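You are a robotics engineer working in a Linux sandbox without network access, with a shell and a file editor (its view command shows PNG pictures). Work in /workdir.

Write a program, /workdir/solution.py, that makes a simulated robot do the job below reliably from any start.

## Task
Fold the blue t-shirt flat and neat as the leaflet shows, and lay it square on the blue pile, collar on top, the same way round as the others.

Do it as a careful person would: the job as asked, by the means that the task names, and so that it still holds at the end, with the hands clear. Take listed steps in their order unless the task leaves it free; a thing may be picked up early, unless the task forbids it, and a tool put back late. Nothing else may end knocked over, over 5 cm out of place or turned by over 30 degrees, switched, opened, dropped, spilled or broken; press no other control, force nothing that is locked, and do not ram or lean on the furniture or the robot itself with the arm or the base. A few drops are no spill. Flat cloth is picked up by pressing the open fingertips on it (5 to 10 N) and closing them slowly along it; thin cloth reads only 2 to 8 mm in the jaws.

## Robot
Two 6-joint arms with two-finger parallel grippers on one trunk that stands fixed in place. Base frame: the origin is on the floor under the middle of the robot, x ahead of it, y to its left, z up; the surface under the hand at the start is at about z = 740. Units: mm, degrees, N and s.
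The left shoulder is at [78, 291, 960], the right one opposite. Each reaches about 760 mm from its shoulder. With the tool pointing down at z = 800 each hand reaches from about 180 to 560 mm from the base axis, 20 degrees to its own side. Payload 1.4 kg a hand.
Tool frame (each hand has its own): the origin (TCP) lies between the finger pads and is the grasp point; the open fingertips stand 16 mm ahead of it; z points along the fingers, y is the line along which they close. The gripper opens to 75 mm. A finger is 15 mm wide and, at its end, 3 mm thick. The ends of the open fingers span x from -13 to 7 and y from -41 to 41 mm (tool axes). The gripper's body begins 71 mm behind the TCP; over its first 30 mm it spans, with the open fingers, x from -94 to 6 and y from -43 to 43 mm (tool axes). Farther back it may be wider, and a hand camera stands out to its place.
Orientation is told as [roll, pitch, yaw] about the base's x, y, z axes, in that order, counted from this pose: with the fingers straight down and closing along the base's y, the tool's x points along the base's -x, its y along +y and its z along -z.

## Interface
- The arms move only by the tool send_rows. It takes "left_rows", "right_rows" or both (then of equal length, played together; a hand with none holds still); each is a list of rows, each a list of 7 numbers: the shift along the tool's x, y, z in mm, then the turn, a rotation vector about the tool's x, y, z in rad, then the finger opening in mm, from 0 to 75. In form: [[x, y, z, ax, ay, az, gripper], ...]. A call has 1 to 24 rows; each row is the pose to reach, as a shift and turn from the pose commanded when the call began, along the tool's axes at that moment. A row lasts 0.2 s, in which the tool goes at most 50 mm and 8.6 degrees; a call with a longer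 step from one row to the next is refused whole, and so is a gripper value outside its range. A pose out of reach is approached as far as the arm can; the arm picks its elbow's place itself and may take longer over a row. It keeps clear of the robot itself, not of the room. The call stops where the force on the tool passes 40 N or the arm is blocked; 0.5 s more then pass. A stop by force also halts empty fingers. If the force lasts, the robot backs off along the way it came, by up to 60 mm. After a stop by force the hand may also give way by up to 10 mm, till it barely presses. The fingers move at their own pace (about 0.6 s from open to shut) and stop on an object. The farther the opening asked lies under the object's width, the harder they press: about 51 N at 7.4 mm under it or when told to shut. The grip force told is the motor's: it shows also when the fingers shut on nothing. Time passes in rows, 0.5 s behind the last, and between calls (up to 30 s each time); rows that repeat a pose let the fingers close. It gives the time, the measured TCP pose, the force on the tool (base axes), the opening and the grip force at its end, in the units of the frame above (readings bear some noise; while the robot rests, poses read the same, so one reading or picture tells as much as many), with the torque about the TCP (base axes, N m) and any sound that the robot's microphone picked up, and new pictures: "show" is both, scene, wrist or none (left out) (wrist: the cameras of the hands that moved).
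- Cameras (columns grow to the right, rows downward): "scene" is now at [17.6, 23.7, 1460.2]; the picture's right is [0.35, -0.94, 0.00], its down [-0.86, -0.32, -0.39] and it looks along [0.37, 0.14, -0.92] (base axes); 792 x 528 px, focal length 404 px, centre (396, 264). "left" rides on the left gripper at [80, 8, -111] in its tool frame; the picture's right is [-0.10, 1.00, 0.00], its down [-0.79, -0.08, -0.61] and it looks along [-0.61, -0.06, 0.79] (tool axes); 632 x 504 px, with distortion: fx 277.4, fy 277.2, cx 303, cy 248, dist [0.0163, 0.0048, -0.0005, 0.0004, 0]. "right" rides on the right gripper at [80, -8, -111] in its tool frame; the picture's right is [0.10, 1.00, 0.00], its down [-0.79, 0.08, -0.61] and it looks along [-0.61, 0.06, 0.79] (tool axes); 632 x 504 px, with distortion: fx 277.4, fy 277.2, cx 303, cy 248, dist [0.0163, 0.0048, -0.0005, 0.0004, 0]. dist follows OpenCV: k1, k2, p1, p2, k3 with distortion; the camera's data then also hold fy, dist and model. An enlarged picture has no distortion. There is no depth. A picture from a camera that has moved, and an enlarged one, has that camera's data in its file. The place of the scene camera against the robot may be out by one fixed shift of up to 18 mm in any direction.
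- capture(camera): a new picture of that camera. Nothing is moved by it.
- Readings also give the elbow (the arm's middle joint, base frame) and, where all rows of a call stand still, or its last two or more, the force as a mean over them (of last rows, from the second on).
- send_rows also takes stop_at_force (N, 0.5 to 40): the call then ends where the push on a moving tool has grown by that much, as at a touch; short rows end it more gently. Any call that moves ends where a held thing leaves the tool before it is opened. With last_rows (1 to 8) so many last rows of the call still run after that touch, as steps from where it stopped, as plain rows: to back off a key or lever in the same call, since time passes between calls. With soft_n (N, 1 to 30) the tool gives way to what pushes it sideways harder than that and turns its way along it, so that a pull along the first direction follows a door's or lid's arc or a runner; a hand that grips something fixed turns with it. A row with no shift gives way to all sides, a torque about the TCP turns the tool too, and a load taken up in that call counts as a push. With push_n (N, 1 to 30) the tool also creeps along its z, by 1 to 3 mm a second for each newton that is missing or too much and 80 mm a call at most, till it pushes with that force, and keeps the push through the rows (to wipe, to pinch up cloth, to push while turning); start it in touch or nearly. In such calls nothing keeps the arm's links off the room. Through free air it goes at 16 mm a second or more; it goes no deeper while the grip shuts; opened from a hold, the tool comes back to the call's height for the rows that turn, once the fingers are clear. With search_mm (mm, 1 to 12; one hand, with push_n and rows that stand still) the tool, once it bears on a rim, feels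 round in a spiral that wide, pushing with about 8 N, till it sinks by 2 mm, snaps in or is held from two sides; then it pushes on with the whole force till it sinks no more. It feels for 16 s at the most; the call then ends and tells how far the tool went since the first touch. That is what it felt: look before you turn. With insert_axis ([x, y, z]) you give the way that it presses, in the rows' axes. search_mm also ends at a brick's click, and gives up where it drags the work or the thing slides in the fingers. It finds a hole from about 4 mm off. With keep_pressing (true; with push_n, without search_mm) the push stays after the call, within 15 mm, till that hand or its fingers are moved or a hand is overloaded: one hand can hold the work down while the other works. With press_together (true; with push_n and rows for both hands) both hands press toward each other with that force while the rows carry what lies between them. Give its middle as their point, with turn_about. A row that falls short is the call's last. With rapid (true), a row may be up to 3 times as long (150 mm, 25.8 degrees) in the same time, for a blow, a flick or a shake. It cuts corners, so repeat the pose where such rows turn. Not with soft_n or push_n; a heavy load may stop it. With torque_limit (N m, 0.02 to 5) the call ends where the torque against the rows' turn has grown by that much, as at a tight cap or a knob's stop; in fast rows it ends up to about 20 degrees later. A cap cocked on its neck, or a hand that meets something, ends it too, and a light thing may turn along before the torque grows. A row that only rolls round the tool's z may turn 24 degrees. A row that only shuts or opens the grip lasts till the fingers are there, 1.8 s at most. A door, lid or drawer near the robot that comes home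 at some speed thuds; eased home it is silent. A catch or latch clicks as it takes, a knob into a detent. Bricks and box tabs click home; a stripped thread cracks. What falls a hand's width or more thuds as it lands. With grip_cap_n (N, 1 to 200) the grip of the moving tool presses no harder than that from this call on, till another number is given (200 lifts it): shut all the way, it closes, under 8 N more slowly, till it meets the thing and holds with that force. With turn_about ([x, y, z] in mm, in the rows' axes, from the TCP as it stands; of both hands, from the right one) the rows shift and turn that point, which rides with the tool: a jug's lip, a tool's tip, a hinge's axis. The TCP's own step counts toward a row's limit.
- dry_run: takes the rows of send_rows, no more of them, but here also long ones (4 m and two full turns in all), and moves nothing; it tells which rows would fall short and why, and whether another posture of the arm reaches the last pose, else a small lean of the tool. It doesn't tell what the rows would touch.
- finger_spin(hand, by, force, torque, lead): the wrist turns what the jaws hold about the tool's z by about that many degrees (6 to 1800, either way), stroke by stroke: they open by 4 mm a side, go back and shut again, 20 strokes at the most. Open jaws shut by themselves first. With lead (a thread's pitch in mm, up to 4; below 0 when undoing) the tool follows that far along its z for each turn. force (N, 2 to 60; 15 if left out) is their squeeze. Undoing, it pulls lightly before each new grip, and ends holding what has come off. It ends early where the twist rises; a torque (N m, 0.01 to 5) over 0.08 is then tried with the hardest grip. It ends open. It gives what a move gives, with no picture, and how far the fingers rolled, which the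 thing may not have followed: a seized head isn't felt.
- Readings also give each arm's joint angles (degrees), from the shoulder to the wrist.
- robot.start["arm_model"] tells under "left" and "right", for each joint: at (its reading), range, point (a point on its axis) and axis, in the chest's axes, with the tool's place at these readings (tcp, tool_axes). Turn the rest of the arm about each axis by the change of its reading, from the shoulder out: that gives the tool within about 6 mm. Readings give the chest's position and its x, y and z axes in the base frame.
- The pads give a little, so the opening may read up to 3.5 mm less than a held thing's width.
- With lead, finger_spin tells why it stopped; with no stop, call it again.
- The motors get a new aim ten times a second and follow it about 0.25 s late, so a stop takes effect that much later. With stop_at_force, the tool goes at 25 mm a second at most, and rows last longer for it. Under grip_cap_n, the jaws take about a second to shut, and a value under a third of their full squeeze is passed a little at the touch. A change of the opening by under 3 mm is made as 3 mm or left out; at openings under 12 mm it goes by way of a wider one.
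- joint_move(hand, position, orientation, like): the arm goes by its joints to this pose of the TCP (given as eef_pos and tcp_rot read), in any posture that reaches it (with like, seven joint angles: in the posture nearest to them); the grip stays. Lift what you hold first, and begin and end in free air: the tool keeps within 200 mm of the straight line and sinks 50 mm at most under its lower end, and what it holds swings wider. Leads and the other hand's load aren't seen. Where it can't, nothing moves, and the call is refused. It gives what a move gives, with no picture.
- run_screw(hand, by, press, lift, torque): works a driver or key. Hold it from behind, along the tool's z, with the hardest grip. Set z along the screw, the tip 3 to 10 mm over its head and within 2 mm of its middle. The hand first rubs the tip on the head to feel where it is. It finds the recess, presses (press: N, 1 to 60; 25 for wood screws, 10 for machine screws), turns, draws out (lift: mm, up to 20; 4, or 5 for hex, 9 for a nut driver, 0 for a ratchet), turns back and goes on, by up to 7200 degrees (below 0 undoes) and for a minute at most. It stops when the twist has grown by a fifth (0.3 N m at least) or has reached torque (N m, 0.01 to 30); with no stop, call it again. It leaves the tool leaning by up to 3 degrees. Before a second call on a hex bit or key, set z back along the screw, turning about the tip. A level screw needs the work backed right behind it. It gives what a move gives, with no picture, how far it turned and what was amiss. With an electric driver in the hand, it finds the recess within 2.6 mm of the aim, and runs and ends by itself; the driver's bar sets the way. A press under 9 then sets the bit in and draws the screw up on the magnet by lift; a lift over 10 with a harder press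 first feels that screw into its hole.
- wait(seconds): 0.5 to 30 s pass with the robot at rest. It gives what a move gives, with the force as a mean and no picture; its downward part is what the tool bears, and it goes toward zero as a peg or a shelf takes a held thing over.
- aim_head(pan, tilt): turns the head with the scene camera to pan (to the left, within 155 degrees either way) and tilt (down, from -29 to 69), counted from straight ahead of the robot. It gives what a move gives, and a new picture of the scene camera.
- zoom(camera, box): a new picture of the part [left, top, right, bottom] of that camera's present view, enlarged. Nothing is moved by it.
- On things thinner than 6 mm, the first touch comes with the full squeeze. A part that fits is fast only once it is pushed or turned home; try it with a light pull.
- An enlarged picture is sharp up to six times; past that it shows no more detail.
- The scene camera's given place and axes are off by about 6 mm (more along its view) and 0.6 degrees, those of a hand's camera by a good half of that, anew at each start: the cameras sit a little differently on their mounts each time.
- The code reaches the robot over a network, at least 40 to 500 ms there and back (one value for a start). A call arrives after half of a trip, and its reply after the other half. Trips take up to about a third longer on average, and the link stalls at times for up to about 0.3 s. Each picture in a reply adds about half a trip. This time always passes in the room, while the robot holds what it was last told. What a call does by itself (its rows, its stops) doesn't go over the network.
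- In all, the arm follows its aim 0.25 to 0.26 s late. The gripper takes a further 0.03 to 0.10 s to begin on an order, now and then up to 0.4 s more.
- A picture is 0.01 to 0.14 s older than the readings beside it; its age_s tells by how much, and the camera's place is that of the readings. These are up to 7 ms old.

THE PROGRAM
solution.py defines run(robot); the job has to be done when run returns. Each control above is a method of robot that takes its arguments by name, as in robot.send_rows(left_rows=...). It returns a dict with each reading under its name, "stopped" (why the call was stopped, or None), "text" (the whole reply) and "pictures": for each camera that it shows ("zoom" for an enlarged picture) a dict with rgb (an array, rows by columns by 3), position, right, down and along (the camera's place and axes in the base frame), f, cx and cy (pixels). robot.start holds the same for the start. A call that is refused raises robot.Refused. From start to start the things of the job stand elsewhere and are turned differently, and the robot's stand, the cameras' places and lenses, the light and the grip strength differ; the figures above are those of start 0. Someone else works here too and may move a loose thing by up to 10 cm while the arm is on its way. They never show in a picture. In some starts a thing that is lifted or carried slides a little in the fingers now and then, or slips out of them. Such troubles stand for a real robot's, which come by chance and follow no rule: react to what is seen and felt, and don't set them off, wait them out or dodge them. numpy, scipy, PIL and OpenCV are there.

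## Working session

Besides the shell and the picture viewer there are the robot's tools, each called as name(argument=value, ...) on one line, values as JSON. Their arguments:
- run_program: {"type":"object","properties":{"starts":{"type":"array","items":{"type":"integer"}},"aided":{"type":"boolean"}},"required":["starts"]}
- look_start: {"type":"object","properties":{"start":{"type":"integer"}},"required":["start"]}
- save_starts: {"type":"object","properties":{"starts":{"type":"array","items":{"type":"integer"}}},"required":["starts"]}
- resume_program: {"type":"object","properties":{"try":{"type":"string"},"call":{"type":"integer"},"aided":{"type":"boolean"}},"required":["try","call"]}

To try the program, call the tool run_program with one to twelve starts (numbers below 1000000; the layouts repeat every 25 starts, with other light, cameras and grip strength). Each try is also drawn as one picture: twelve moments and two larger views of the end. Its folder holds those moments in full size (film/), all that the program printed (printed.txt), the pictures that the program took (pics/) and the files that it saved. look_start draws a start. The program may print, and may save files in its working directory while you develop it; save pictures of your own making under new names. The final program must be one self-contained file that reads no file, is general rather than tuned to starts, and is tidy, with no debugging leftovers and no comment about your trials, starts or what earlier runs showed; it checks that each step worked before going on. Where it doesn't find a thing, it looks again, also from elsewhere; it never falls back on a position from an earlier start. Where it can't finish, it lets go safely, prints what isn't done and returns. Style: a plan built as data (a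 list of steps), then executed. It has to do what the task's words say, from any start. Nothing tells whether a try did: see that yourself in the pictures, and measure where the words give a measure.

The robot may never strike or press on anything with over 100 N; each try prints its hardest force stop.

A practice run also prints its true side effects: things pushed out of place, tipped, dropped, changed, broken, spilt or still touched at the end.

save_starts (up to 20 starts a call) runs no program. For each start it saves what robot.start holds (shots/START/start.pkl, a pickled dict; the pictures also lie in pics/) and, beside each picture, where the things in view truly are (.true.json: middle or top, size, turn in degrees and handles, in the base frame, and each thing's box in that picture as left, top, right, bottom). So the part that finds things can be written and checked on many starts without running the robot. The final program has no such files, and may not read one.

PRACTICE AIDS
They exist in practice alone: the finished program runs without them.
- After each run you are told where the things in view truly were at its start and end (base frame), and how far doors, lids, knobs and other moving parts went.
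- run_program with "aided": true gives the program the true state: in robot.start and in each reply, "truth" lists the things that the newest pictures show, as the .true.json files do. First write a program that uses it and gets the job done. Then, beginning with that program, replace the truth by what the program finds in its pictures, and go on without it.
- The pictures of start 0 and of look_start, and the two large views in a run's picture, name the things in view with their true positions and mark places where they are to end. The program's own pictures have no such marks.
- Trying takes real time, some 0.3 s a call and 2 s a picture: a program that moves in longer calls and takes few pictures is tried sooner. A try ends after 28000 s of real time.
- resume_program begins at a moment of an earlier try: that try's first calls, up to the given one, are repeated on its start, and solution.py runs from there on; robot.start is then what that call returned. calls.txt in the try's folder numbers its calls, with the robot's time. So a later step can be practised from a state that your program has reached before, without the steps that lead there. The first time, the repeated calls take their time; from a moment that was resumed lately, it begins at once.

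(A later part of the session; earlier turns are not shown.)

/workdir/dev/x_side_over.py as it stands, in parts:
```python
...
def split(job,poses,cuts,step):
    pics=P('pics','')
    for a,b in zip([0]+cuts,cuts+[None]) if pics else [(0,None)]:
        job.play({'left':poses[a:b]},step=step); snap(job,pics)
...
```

```bash
cd /workdir/src && cat dev_head.py mk.py x_dev.py ed.py lib.py dig.sh brief.sh row.py lay.py fake.py; ls /workdir/runs | tail -14; ls /workdir/runs/040_start107/ /workdir/runs/040_start107/pics | head -100
```

```text
import warnings; warnings.filterwarnings('ignore')
import numpy as _np, pickle as _pk, base64 as _b64
_np.set_printoptions(precision=1,suppress=True,linewidth=250,legacy='1.25')
_LOG=open('log.txt','w')
def log(*a): print(*[round(float(x),2) if isinstance(x,(float,_np.floating)) else x for x in a],file=_LOG,flush=True)
_D={'calls':0,'par':{},'truth':None}
def P(name,default): return _D['par'].get(name,default)
def trace(s,hs):
    L=s.last
    for h in hs:
        m,R=s.measured(h); e=Rotation.from_matrix(R@DOWN).as_euler('ZYX',degrees=True)*[1,-1,1]
        log(f"  t={L['clock']} {h[0]} aim {s.aim[h][0]} err {m-s.aim[h][0]} ori {e.round()} F {L[h+'_force']} gap {L[h+'_finger_gap']}")
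    for l in L['text'].split('\n'):
        k=l.split(':')[0]
        if l and not any(k.endswith(x) for x in('clock','mean force','stops so far','eef_pos','tcp_rot','_force','torque','finger_gap','joint angles','elbow','chest position','chest axes','tilt',"z of")) and 'hardest press' not in l: log('>',l)
class _Spy:
    def __init__(s,r): s.r=r; s.start=r.start; s.Refused=r.Refused
    def __getattr__(s,n):
        def f(**k):
            if n=='send_rows' and _D.get('film'): k['show']=P('show','wrist')
            out=getattr(s.r,n)(**k); _D['calls']+=1
            if n=='zoom':
                log('zoom call',_D['calls'],_D.get('name'))
                for t in out.get('truth',[]):
                    if t['name']=='blue t-shirt': log('  TRUTH c',t['centre'],'own',t['own_corners'],'top',t['top_z'],'neck',t['neck'],'corners',t['corners'])
                    elif t['name']=='folded blue t-shirt' and t['centre'][2]>762: log('  TRUTH pile',t['centre'],t['yaw']+90,t['tilt'])
            return out
        return f
def dev_begin(job,robot):
    job.arms.robot=job.eyes.robot=_Spy(robot)
    key=min(STATES,key=lambda k:abs(k-robot.start['clock']),default=None)
    if key is not None and robot.start['clock']>1:
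        st=_pk.loads(_b64.b64decode(STATES[key])); _D['calls']=st['calls']
        for k,v in st['job'].items(): setattr(job,k,Spot(*v[1:]) if isinstance(v,tuple) and v[0]=='S' else v)
        job.eyes.error=st['error']; job.eyes.mounts=st.get('mounts',job.eyes.mounts); job.arms.obstacles=st['obstacles']; job.arms.gap=st['gap']; job.eyes.whole={**st['whole'],'rgb':_np.zeros((528,792,3))}; job.arms.aim=st['aim']
        _D['layout']=st['layout']; return st['step']
    return 0
def dev_step(job,i,first,name):
    if i<first or i>STOP: return True
    if i==2: _D['layout']=int(_np.argmin([_np.abs(_np.r_[job.shirt.point[:2],job.pile.point[:2],job.pile.angle*2]-_np.array(l)*[1,1,1,1,2]).sum() for l in LAYOUTS]))
    _D['par']={**COMMON,**VARIANTS.get(_D.get('layout'),{})}; _D['name']=name
    L=job.arms.last
    st=dict(step=i,calls=_D['calls'],job={k:('S',v.point,v.angle) if isinstance(v,Spot) else v for k,v in vars(job).items() if k not in('arms','eyes','picture')},error=job.eyes.error,mounts=job.eyes.mounts,obstacles=job.arms.obstacles,gap=job.arms.gap,aim=job.arms.aim,layout=_D.get('layout'),whole={k:v for k,v in (job.eyes.whole or {}).items() if k!='rgb'})
    log('STEP',i,name,'call',_D['calls'],'t',L['clock'],*(('layout',_D['layout'],_D['par'],'error',job.eyes.error) if i==max(first,2) else ()))
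    with open('states.txt','a') as f: print(i,_D['calls'],_b64.b64encode(_pk.dumps(st)).decode(),file=f)
    return False
LAYOUTS=[(253,33,532,446,1),(197,0,331,366,20),(174,13,356,450,-21),(197,0,373,442,-25),(216,-137,464,295,-27),(219,-78,427,356,-16),(177,-23,387,432,10),(170,61,353,452,1),(297,50,528,471,28),(177,-25,427,434,23),(200,-157,385,347,-13),(197,0,345,402,12),(297,100,468,488,30),(176,24,374,436,-11),(297,100,423,475,0),(225,-54,470,322,16),(197,0,400,425,-18),(266,63,397,413,-6),(200,46,376,472,-17),(178,-51,327,365,-23),(180,-54,367,316,12),(197,0,407,397,-10),(247,50,467,448,24),(172,48,348,474,10),(222,120,407,493,19)]
"""mk.py [final] | [STOP=n] [COMMON={..}] [VARIANTS={..}] [R=run_dir:step,...]"""
import sys,re,os
os.chdir('/workdir/src')
body=''.join(open(f).read() for f in('a_core.py','b_see.py','c_job.py'))
if sys.argv[1:2]==['final']:
    body=''.join(l for l in body.splitlines(True) if '# DEV' not in l)
    assert not re.search(r'\bP\("',body)
    body=re.sub(r'\n{4,}','\n\n\n',body)
    open(sys.argv[2] if len(sys.argv)>2 else '../solution.py','w').write(body); sys.exit()
o=dict(STOP='99',COMMON='{}',VARIANTS='{}',R=''); o.update(a.split('=',1) for a in sys.argv[1:])
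S={}
for r in filter(None,o['R'].split(',')):
    d,step=r.split(':'); d='/workdir/runs/'+d
    i,call,blob=[l.split() for l in open(d+'/states.txt') if l.split()[0]==step][0]
    t=[float(l.split()[1]) for l in open(d+'/calls.txt') if l.split()[0]==call][0]; S[t]=blob; print('resume',d,'call',call,'t',t)
open('../solution.py','w').write(open('dev_head.py').read()+f"STOP={o['STOP']}\nCOMMON={o['COMMON']}\nVARIANTS={o['VARIANTS']}\nSTATES={S}\n"+body+open('x_dev.py').read())

class F:
    def __init__(s,n): s.n='/workdir/src/'+n; s.s=open(s.n).read()
    def rep(s,a,b):
        assert s.s.count(a)==1,(s.s.count(a),a); s.s=s.s.replace(a,b)
    def between(s,a,b,new):
        assert s.s.count(a)==1,(s.s.count(a),a)
        i=s.s.index(a); j=s.s.index(b,i); s.s=s.s[:i]+new+s.s[j:]
    def __enter__(s): return s
    def __exit__(s,t,*a):
        if t is None: open(s.n,'w').write(s.s)
import os,sys,numpy as np,cv2
_d=os.getcwd(); os.chdir('/tmp')
exec(open('/workdir/src/dev_head.py').read()+''.join(open('/workdir/src/'+f).read() for f in('a_core.py','b_see.py','c_job.py')),globals())
os.chdir(_d)
# dig.sh RUN start from to [grep -v pattern]
awk -v a="^STEP $3 " -v b="^STEP $4 " '$0~a{p=1} $0~b{p=0} p' ../runs/$1_start$2/log.txt | grep -v "^zoom\|TRUTH\|hardest press" | grep -v "${5:-zzzz}" | cut -c1-175
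for d in $(ls -d /workdir/runs/$1_* | sort -t t -k3 -n); do echo "== ${d##*/} $(grep -h '^STEP 2' $d/log.txt | grep -o '{.*}')"; grep -h "${2:-^half\|^strip\|MISSED\|^> \|^sighted\|FAILED}" $d/log.txt | cut -c1-170 | awk '/^sighted|^MISSED/{printf "%s; ",$0; next}{print}'; done
"""row.py RUN steps half scale z [starts] -- one row per start: top views centred on the shirt's true middle; step:n with n<0 from the end"""
from sheet import *
def shots(d):
    out={}; fs=sorted(glob.glob(d+'/pics/*zoom.png')); err=np.zeros(3); L=open(d+'/log.txt').read().split('\n'); n=sum(l.startswith('zoom call') for l in L); i=len(fs)-n
    for k,l in enumerate(L):
        if l.startswith('STEP'):
            step=int(l.split()[1])
            if 'error [' in l: err=np.array(l.split('error [')[1].split(']')[0].split(),float)
        if l.startswith('zoom call'):
            c=[x for x in L[k+1:k+4] if 'TRUTH c' in x]
            out.setdefault(step,[]).append((fs[i],eval(c[0].split('TRUTH c ')[1].split(' own')[0]) if c else None)); i+=1
    return out,err
if __name__=='__main__':
    H=int(sys.argv[3]); s=float(sys.argv[4]); cols=int(sys.argv[5]); ims=[]
    for d in dirs(sys.argv[1],sys.argv[6] if len(sys.argv)>6 else None):
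        Z,err=shots(d)
        for st in sys.argv[2].split(','):
            k,n=(list(map(int,st.split(':')))+[-1])[:2]
            try: f,m=Z[k][n]; c=load(f)
            except (KeyError,IndexError): ims.append(np.zeros((int(np.ceil(2*H*s)),)*2+(3,),np.uint8)); continue
            m=m or [450,0,745]; c['position']=c['position']-err; x,y=int(m[0])-5,int(m[1])
            im=top(c,min(m[2]+5,805),x-H,x+H,y-H,y+H,s,False); im=(255*(im/255.)**.8).astype(np.uint8)
            cv2.putText(im,d.split('start')[1]+':'+st,(3,14),0,.5,(255,0,0),2); ims.append(im)
    while len(ims)%cols: ims.append(ims[0]*0)
    h=min(i.shape[0] for i in ims); ims=[i[:h,:h] for i in ims]
    cv2.imwrite('/workdir/pics/m.png',np.vstack([np.hstack(ims[i:i+cols]) for i in range(0,len(ims),cols)])[:,:,::-1])
"""lay.py RUN : laying errors against the truth"""
import sys,re
from sheet import *
for d in dirs(sys.argv[1],sys.argv[2] if len(sys.argv)>2 else None):
    L=open(d+'/log.txt').read()
    if 'STEP 9' not in L: continue
    pre,S=L.split('STEP 9'); 
    ln=re.findall(r'^packet (\S+) length (\S+) \[(.*)\]',pre,re.M)
    for name,part in (('lay',S.split('STEP 10')[0]),('sq',S.split('STEP 11')[0])):
        if name=='sq' and 'twirl' not in part: continue
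        pl=re.findall(r'TRUTH pile (\[.*?\]) (\S+)',part) or re.findall(r'TRUTH pile (\[.*?\]) (\S+)',S)
        tr=re.findall(r'TRUTH c (\[.*?\]) own (\[\[.*?\]\]) top (\S+) neck (\[.*?\]) corners (.*)',part)
        if not pl or not tr: continue
        c=np.array(eval(pl[-1][0])); a=np.radians(float(pl[-1][1])); M=np.array([[np.cos(a),np.sin(a),0],[-np.sin(a),np.cos(a),0],[0,0,1]])
        f=lambda p:((np.array(eval(p))-c)@M.T).round().astype(int)
        t=tr[-1]; K=f(t[4])[:,:2]
        print(d.split('start')[1],name,'c',f(t[0])[:2],'neck',f(t[3])[:2],'top',t[2],'ext u',K[:,0].min(),K[:,0].max(),'v',K[:,1].min(),K[:,1].max(),'| seen',*re.findall(r'on pile (.*)',part)[-1:],'|',*(re.findall(r'sighted \w+ (\[.*\])',part)+re.findall(r'abreast (.*) room',part)+['len',ln[-1][1] if ln else '','pile',pl[-1][1]] if name=='lay' else []))
import sys,os,time,pickle,numpy as np
sys.path.insert(0,'/workdir/dev'); import importlib.util
sp=importlib.util.spec_from_file_location('f0','/workdir/dev/fake.py'); f0=importlib.util.module_from_spec(sp); sp.loader.exec_module(f0)
os.makedirs('/tmp/fk',exist_ok=True)
ANG=[5.4,-0.1,0.2,-0.1,-0.7,2.2,-0.9,-1.1,0.1,-0.1,3.6,-0.1,-0.1,-0.3,-0.1,-1.4,0.1,-2.2,1.5,-0.9,-0.5,0.1,0.1,1.4,-1.9]
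def one(k):
    os.makedirs(f'/tmp/fk/{k}',exist_ok=True); os.chdir(f'/tmp/fk/{k}')
    G={'print':lambda *a,**k:print(*a,**k) if 'file' in k or 'Could' in a[0] else None}; exec(compile(open('/workdir/solution.py').read(),'solution.py','exec'),G)
    J,Spot,Eyes=G['Job'],G['Spot'],G['Eyes']; l=G['LAYOUTS'][k]; PARK=G['PARK']
    class V:
        cam={'position':np.array([20,20,1460.])}; z=742
        def __init__(s,*a): pass
        def match_outline(s,o,g,*a): return g,1
        def reach(s,st,d): return np.full(len(st),63.)
        def without(s,p): return s
    def locate(s):
        s.shirt=Spot(l[:2],ANG[k]); s.set_pile(Spot(l[2:4],l[4])); s.length=222; s.first_hem=l[0]; s.first_side=-1 if l[1]>0 else 1; fr=G['turn'](np.array([0,1.,0]),30); s.arms.obstacles['leaflet']=(s.shirt.at(434,435)+fr@[50,0,150],fr,np.array([50,300,160.])); return True
    Eyes.look_elsewhere=lambda s,*a:setattr(s,"whole",f.start["pictures"]["scene"]); J.locate=locate; G['View']=V; Eyes.zoom=lambda s,p:s.whole; Eyes.view=lambda s,*a:V(); Eyes.fingertip_error=lambda s,*a:np.zeros(3)
    def ok(s,*a):
        s.arms.travel(PARK); s.outline=np.array([[445.,0]]); return True
    def sidein(s,*a):
        s.shirt=s.shirt.moved(-10); return ok(s)
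    def over(s):
        s.top=66; s.packet=s.pile.moved(10,10,5); s.set_pile(s.pile); return ok(s)
    for n in 'corner_is_clear hem_is_clear hem_is_up is_turned pile_is_near is_square pile_is_home find_pile'.split(): setattr(J,n,ok)
    J.side_is_in=sidein; J.is_over=over; J.pile_moved=lambda s:False
    J.sight=lambda s,h,g,*a:g
    G['PLAN'][:]=[st._replace(act=getattr(J,st.act.__name__),check=getattr(J,st.check.__name__)) for st in G['PLAN']]
    if os.environ.get('SKIP'):
        def skip(s,*a): s.packet=Spot((435,np.clip(l[1],-40,40)),0)
        for i in range(2,7): G['PLAN'][i]=G['PLAN'][i]._replace(act=skip)
    f=f0.Fake(k,G); t=time.time(); G['run'](f)
    rooms={}; step=None
    for ln in open('log.txt'):
        if ln.startswith('STEP'): step=ln.split()[1]
        if ' room ' in ln and not ln.startswith('STEP'):
            r=float(ln.split()[-1])
            if r<0: rooms[step+ln.split()[0]]=min(rooms.get(step+ln.split()[0],0),r)
        if ln.startswith('travel lack') and float(ln.split()[2])>0: rooms[step+'travel']=-float(ln.split()[2])
    return f'{k} t {round(f.t)} cpu {round(time.time()-t)} { {a:b for a,b in f.bad.items() if a[1]>30 or b<-7} } {rooms}'
if __name__=='__main__':
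    from multiprocessing import Pool
    with Pool(2) as p:
        for r in p.imap(one,[int(a) for a in sys.argv[1:]] or range(25)): print(r,flush=True)
038_start108
039_start19
040_start102
040_start103
040_start104
040_start107
040_start108
040_start112
040_start113
040_start115
040_start117
040_start119
040_start120
040_start122
/workdir/runs/040_start107/:
calls.txt
film
film.png
log.txt
pics
printed.txt
sights.pkl
solution.py
states.txt

/workdir/runs/040_start107/pics:
000_left.json
000_left.png
000_right.json
000_right.png
000_scene.json
000_scene.png
002_scene.json
002_scene.png
003_zoom.json
003_zoom.png
006_zoom.json
006_zoom.png
007_zoom.json
007_zoom.png
009_left.json
009_left.png
009_right.json
009_right.png
027_zoom.json
027_zoom.png
040_zoom.json
040_zoom.png
043_left.json
043_left.png
043_right.json
043_right.png
072_zoom.json
072_zoom.png
085_zoom.json
085_zoom.png
087_left.json
087_left.png
087_right.json
087_right.png
097_zoom.json
097_zoom.png
103_zoom.json
103_zoom.png
115_zoom.json
115_zoom.png
116_zoom.json
116_zoom.png
118_zoom.json
118_zoom.png
130_zoom.json
130_zoom.png
132_left.json
132_left.png
132_right.json
132_right.png
146_zoom.json
146_zoom.png
148_left.json
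148_left.png
148_right.json
148_right.png
149_zoom.json
149_zoom.png
154_zoom.json
154_zoom.png
155_zoom.json
155_zoom.png
156_zoom.json
156_zoom.png
158_zoom.json
158_zoom.png
169_zoom.json
169_zoom.png
```

```bash
cd /workdir/src && python3 - <<'E'
import glob,cv2,numpy as np
rows=[]
for s in (107,112,117,120):
    d=f'/workdir/runs/040_start{s}/pics/'
    l=sorted(glob.glob(d+'*_left.png'))[-1]; n=int(l.split('/')[-1][:3])
    ims=[cv2.imread(d+f'{n:03d}_left.png'),cv2.imread(d+f'{n:03d}_right.png'),cv2.imread(d+f'{n+1:03d}_zoom.png')]
    rows.append(np.hstack([cv2.resize(i,(int(i.shape[1]*360/i.shape[0]),360)) for i in ims]))
cv2.imwrite('/workdir/pics/m.png',np.vstack(rows))
E
```

```text
(no output)
```

View /workdir/pics/m.png

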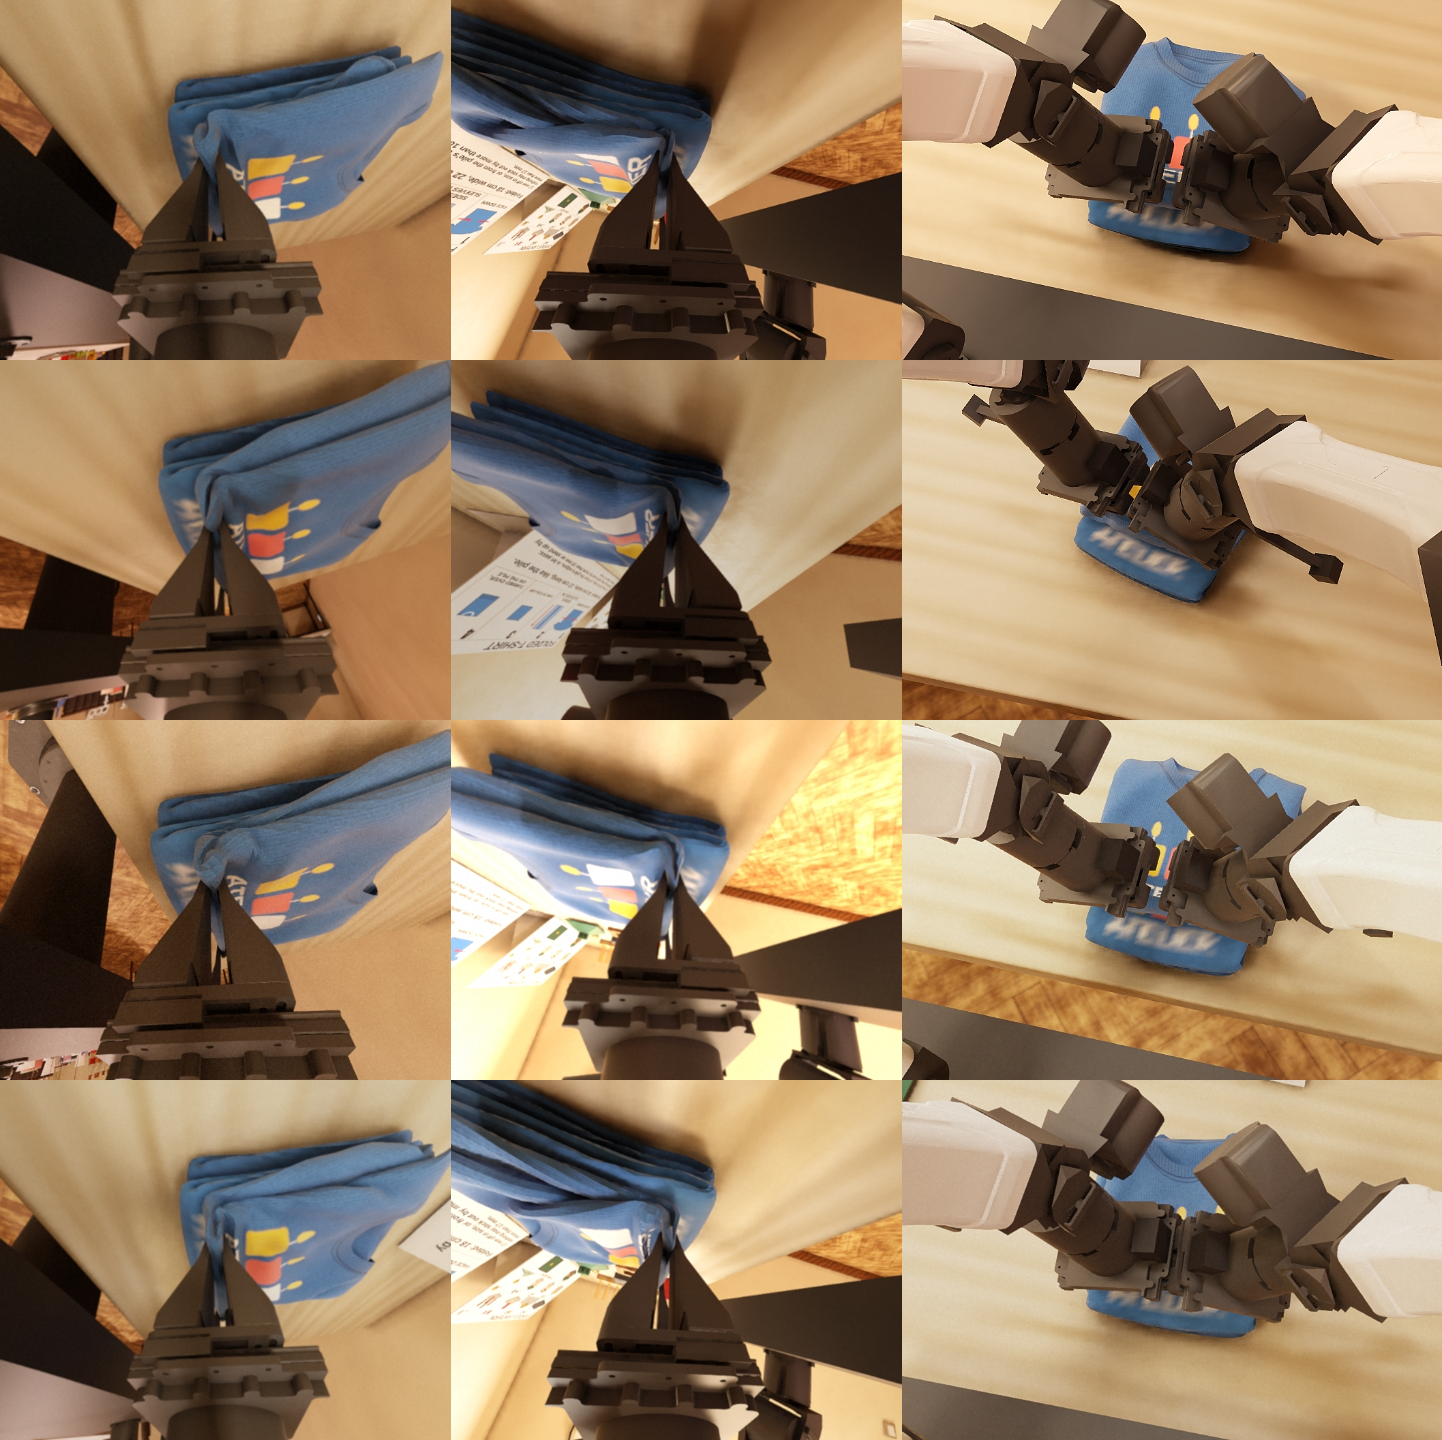

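```bash
cd /workdir/src && python3 lay.py 040 | cut -c1-230; python3 row.py 040 4,6,7,9 190 0.62 8 102,107,108,112,113,117,120,122; cat sheet.py
```

```text
102 lay c [-22  -3] neck [84 37] top 830.0 ext u -105 95 v -89 104 | seen [-2.7 18.7] 22.62 0.79 | [  1. -17.   0.] [6. 2. 0.] [  0. -13.   0.] [6. 2. 0.] [20. 30.] 10 len 218.0 pile 0.0
103 lay c [ -2 -21] neck [32 84] top 840.0 ext u -92 89 v -101 100 | seen [44.6  0.3] 43.28 0.54 | [18. 18.  0.] [-5. -1.  0.] [18. 17.  0.] [-5.  0.  0.] [15. 35.] 30 len 181.0 pile 10.0
103 sq c [-42 -18] neck [71 -7] top 837.0 ext u -117 41 v -112 112 | seen [2.2 9.9] 10.21 0.54 |
107 lay c [-8 -3] neck [115  -2] top 819.0 ext u -102 94 v -115 97 | seen [12.9 -9.3] 2.74 0.85 | [ 4. -7.  0.] [ 2. -2.  0.] [ 4. -7.  0.] [2. 0. 0.] [15. 35.] 30 len 222.0 pile 2.0
108 lay c [-15 -12] neck [104 -25] top 821.0 ext u -115 100 v -113 84 | seen [  4.3 -16.7] -4.53 0.78 | [ 0. -7.  0.] [ 7. -7.  0.] [ 0. -7.  0.] [ 7. -2.  0.] [20. 35.] 50 len 219.0 pile -24.0
112 lay c [ 5 -1] neck [117   8] top 818.0 ext u -99 111 v -102 107 | seen [16.1 -5.1] 8.7 0.78 | [ 8. -8.  0.] [10. -1.  0.] [ 8. -7.  0.] [10. -1.  0.] [20. 30.] 50 len 217.0 pile -16.0
113 lay c [-14  -3] neck [103 -16] top 817.0 ext u -101 100 v -97 90 | seen [ 6.9 -5.6] -2.9 0.82 | [  3. -10.   0.] [ 6. -3.  0.] [ 3. -9.  0.] [5. 0. 0.] [15. 35.] 20 len 214.0 pile 2.0
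117 lay c [12 -3] neck [123  -1] top 817.0 ext u -88 115 v -110 99 | seen [23.1 -3.2] -0.9 0.85 | [13. -5.  0.] [12.  0.  0.] [13. -5.  0.] [12.  2.  0.] [20. 30.] 30 len 219.0 pile 0.0
120 lay c [-15   3] neck [94 17] top 820.0 ext u -115 86 v -89 101 | seen [2.8 7.8] 6.39 0.79 | [  3. -14.   0.] [1. 6. 0.] [  3. -13.   0.] [0. 8. 0.] [15. 35.] 30 len 216.0 pile 2.0
122 lay c [-17  -2] neck [92 15] top 815.0 ext u -113 102 v -95 96 | seen [-7.7 11.3] 6.25 0.8 | [3. 0. 0.] [ 4. -1.  0.] [3. 0. 0.] [5. 0. 0.] [15. 35.] 50 len 212.0 pile -11.0
"""sheet.py RUN steps(comma; step index[:nth zoom]) x0 x1 y0 y1 scale cols z [starts]  -- top views of the zooms taken in those steps"""
import sys,glob,re,cv2,numpy as np
sys.path.insert(0,'/workdir/dev'); from rect import load,top
def zooms(d):
    out={}; step=None; fs=sorted(glob.glob(d+'/pics/*zoom.png')); i=0; err=np.zeros(3)
    for l in open(d+'/log.txt'):
        if l.startswith('STEP'):
            step=int(l.split()[1])
            if 'error [' in l: err=np.array(l.split('error [')[1].split(']')[0].split(),float)
        if l.startswith('zoom call'):
            if i<len(fs): out.setdefault(step,[]).append(fs[i])
            i+=1
    return out,err
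def dirs(runs,starts=None):
    ds=[d for r in runs.split(',') for d in sorted(glob.glob(f'/workdir/runs/{r}_*'),key=lambda d:int(d.split('start')[1]))]
    return [d for d in ds if not starts or d.split('start')[1] in starts.split(',')]
if __name__=='__main__':
    x0,x1,y0,y1=map(int,sys.argv[3:7]); s=float(sys.argv[7]); cols=int(sys.argv[8]); z=float(sys.argv[9]); ims=[]
    for d in dirs(sys.argv[1],sys.argv[10] if len(sys.argv)>10 else None):
        Z,err=zooms(d)
        for st in sys.argv[2].split(','):
            k,n=(list(map(int,st.split(':')))+[0])[:2]
            try: c=load(Z[k][n])
            except (KeyError,IndexError): continue
            c['position']=c['position']-err; im=top(c,z,x0,x1,y0,y1,s); im=(255*(im/255.)**.8).astype(np.uint8)
            cv2.putText(im,d.split('/')[-1].replace('_start','/')+':'+st,(30,30),0,.5,(255,255,0),2); ims.append(im)
    while len(ims)%cols: ims.append(ims[0]*0)
    cv2.imwrite('/workdir/pics/m.png',np.vstack([np.hstack(ims[i:i+cols]) for i in range(0,len(ims),cols)])[:,:,::-1])
```

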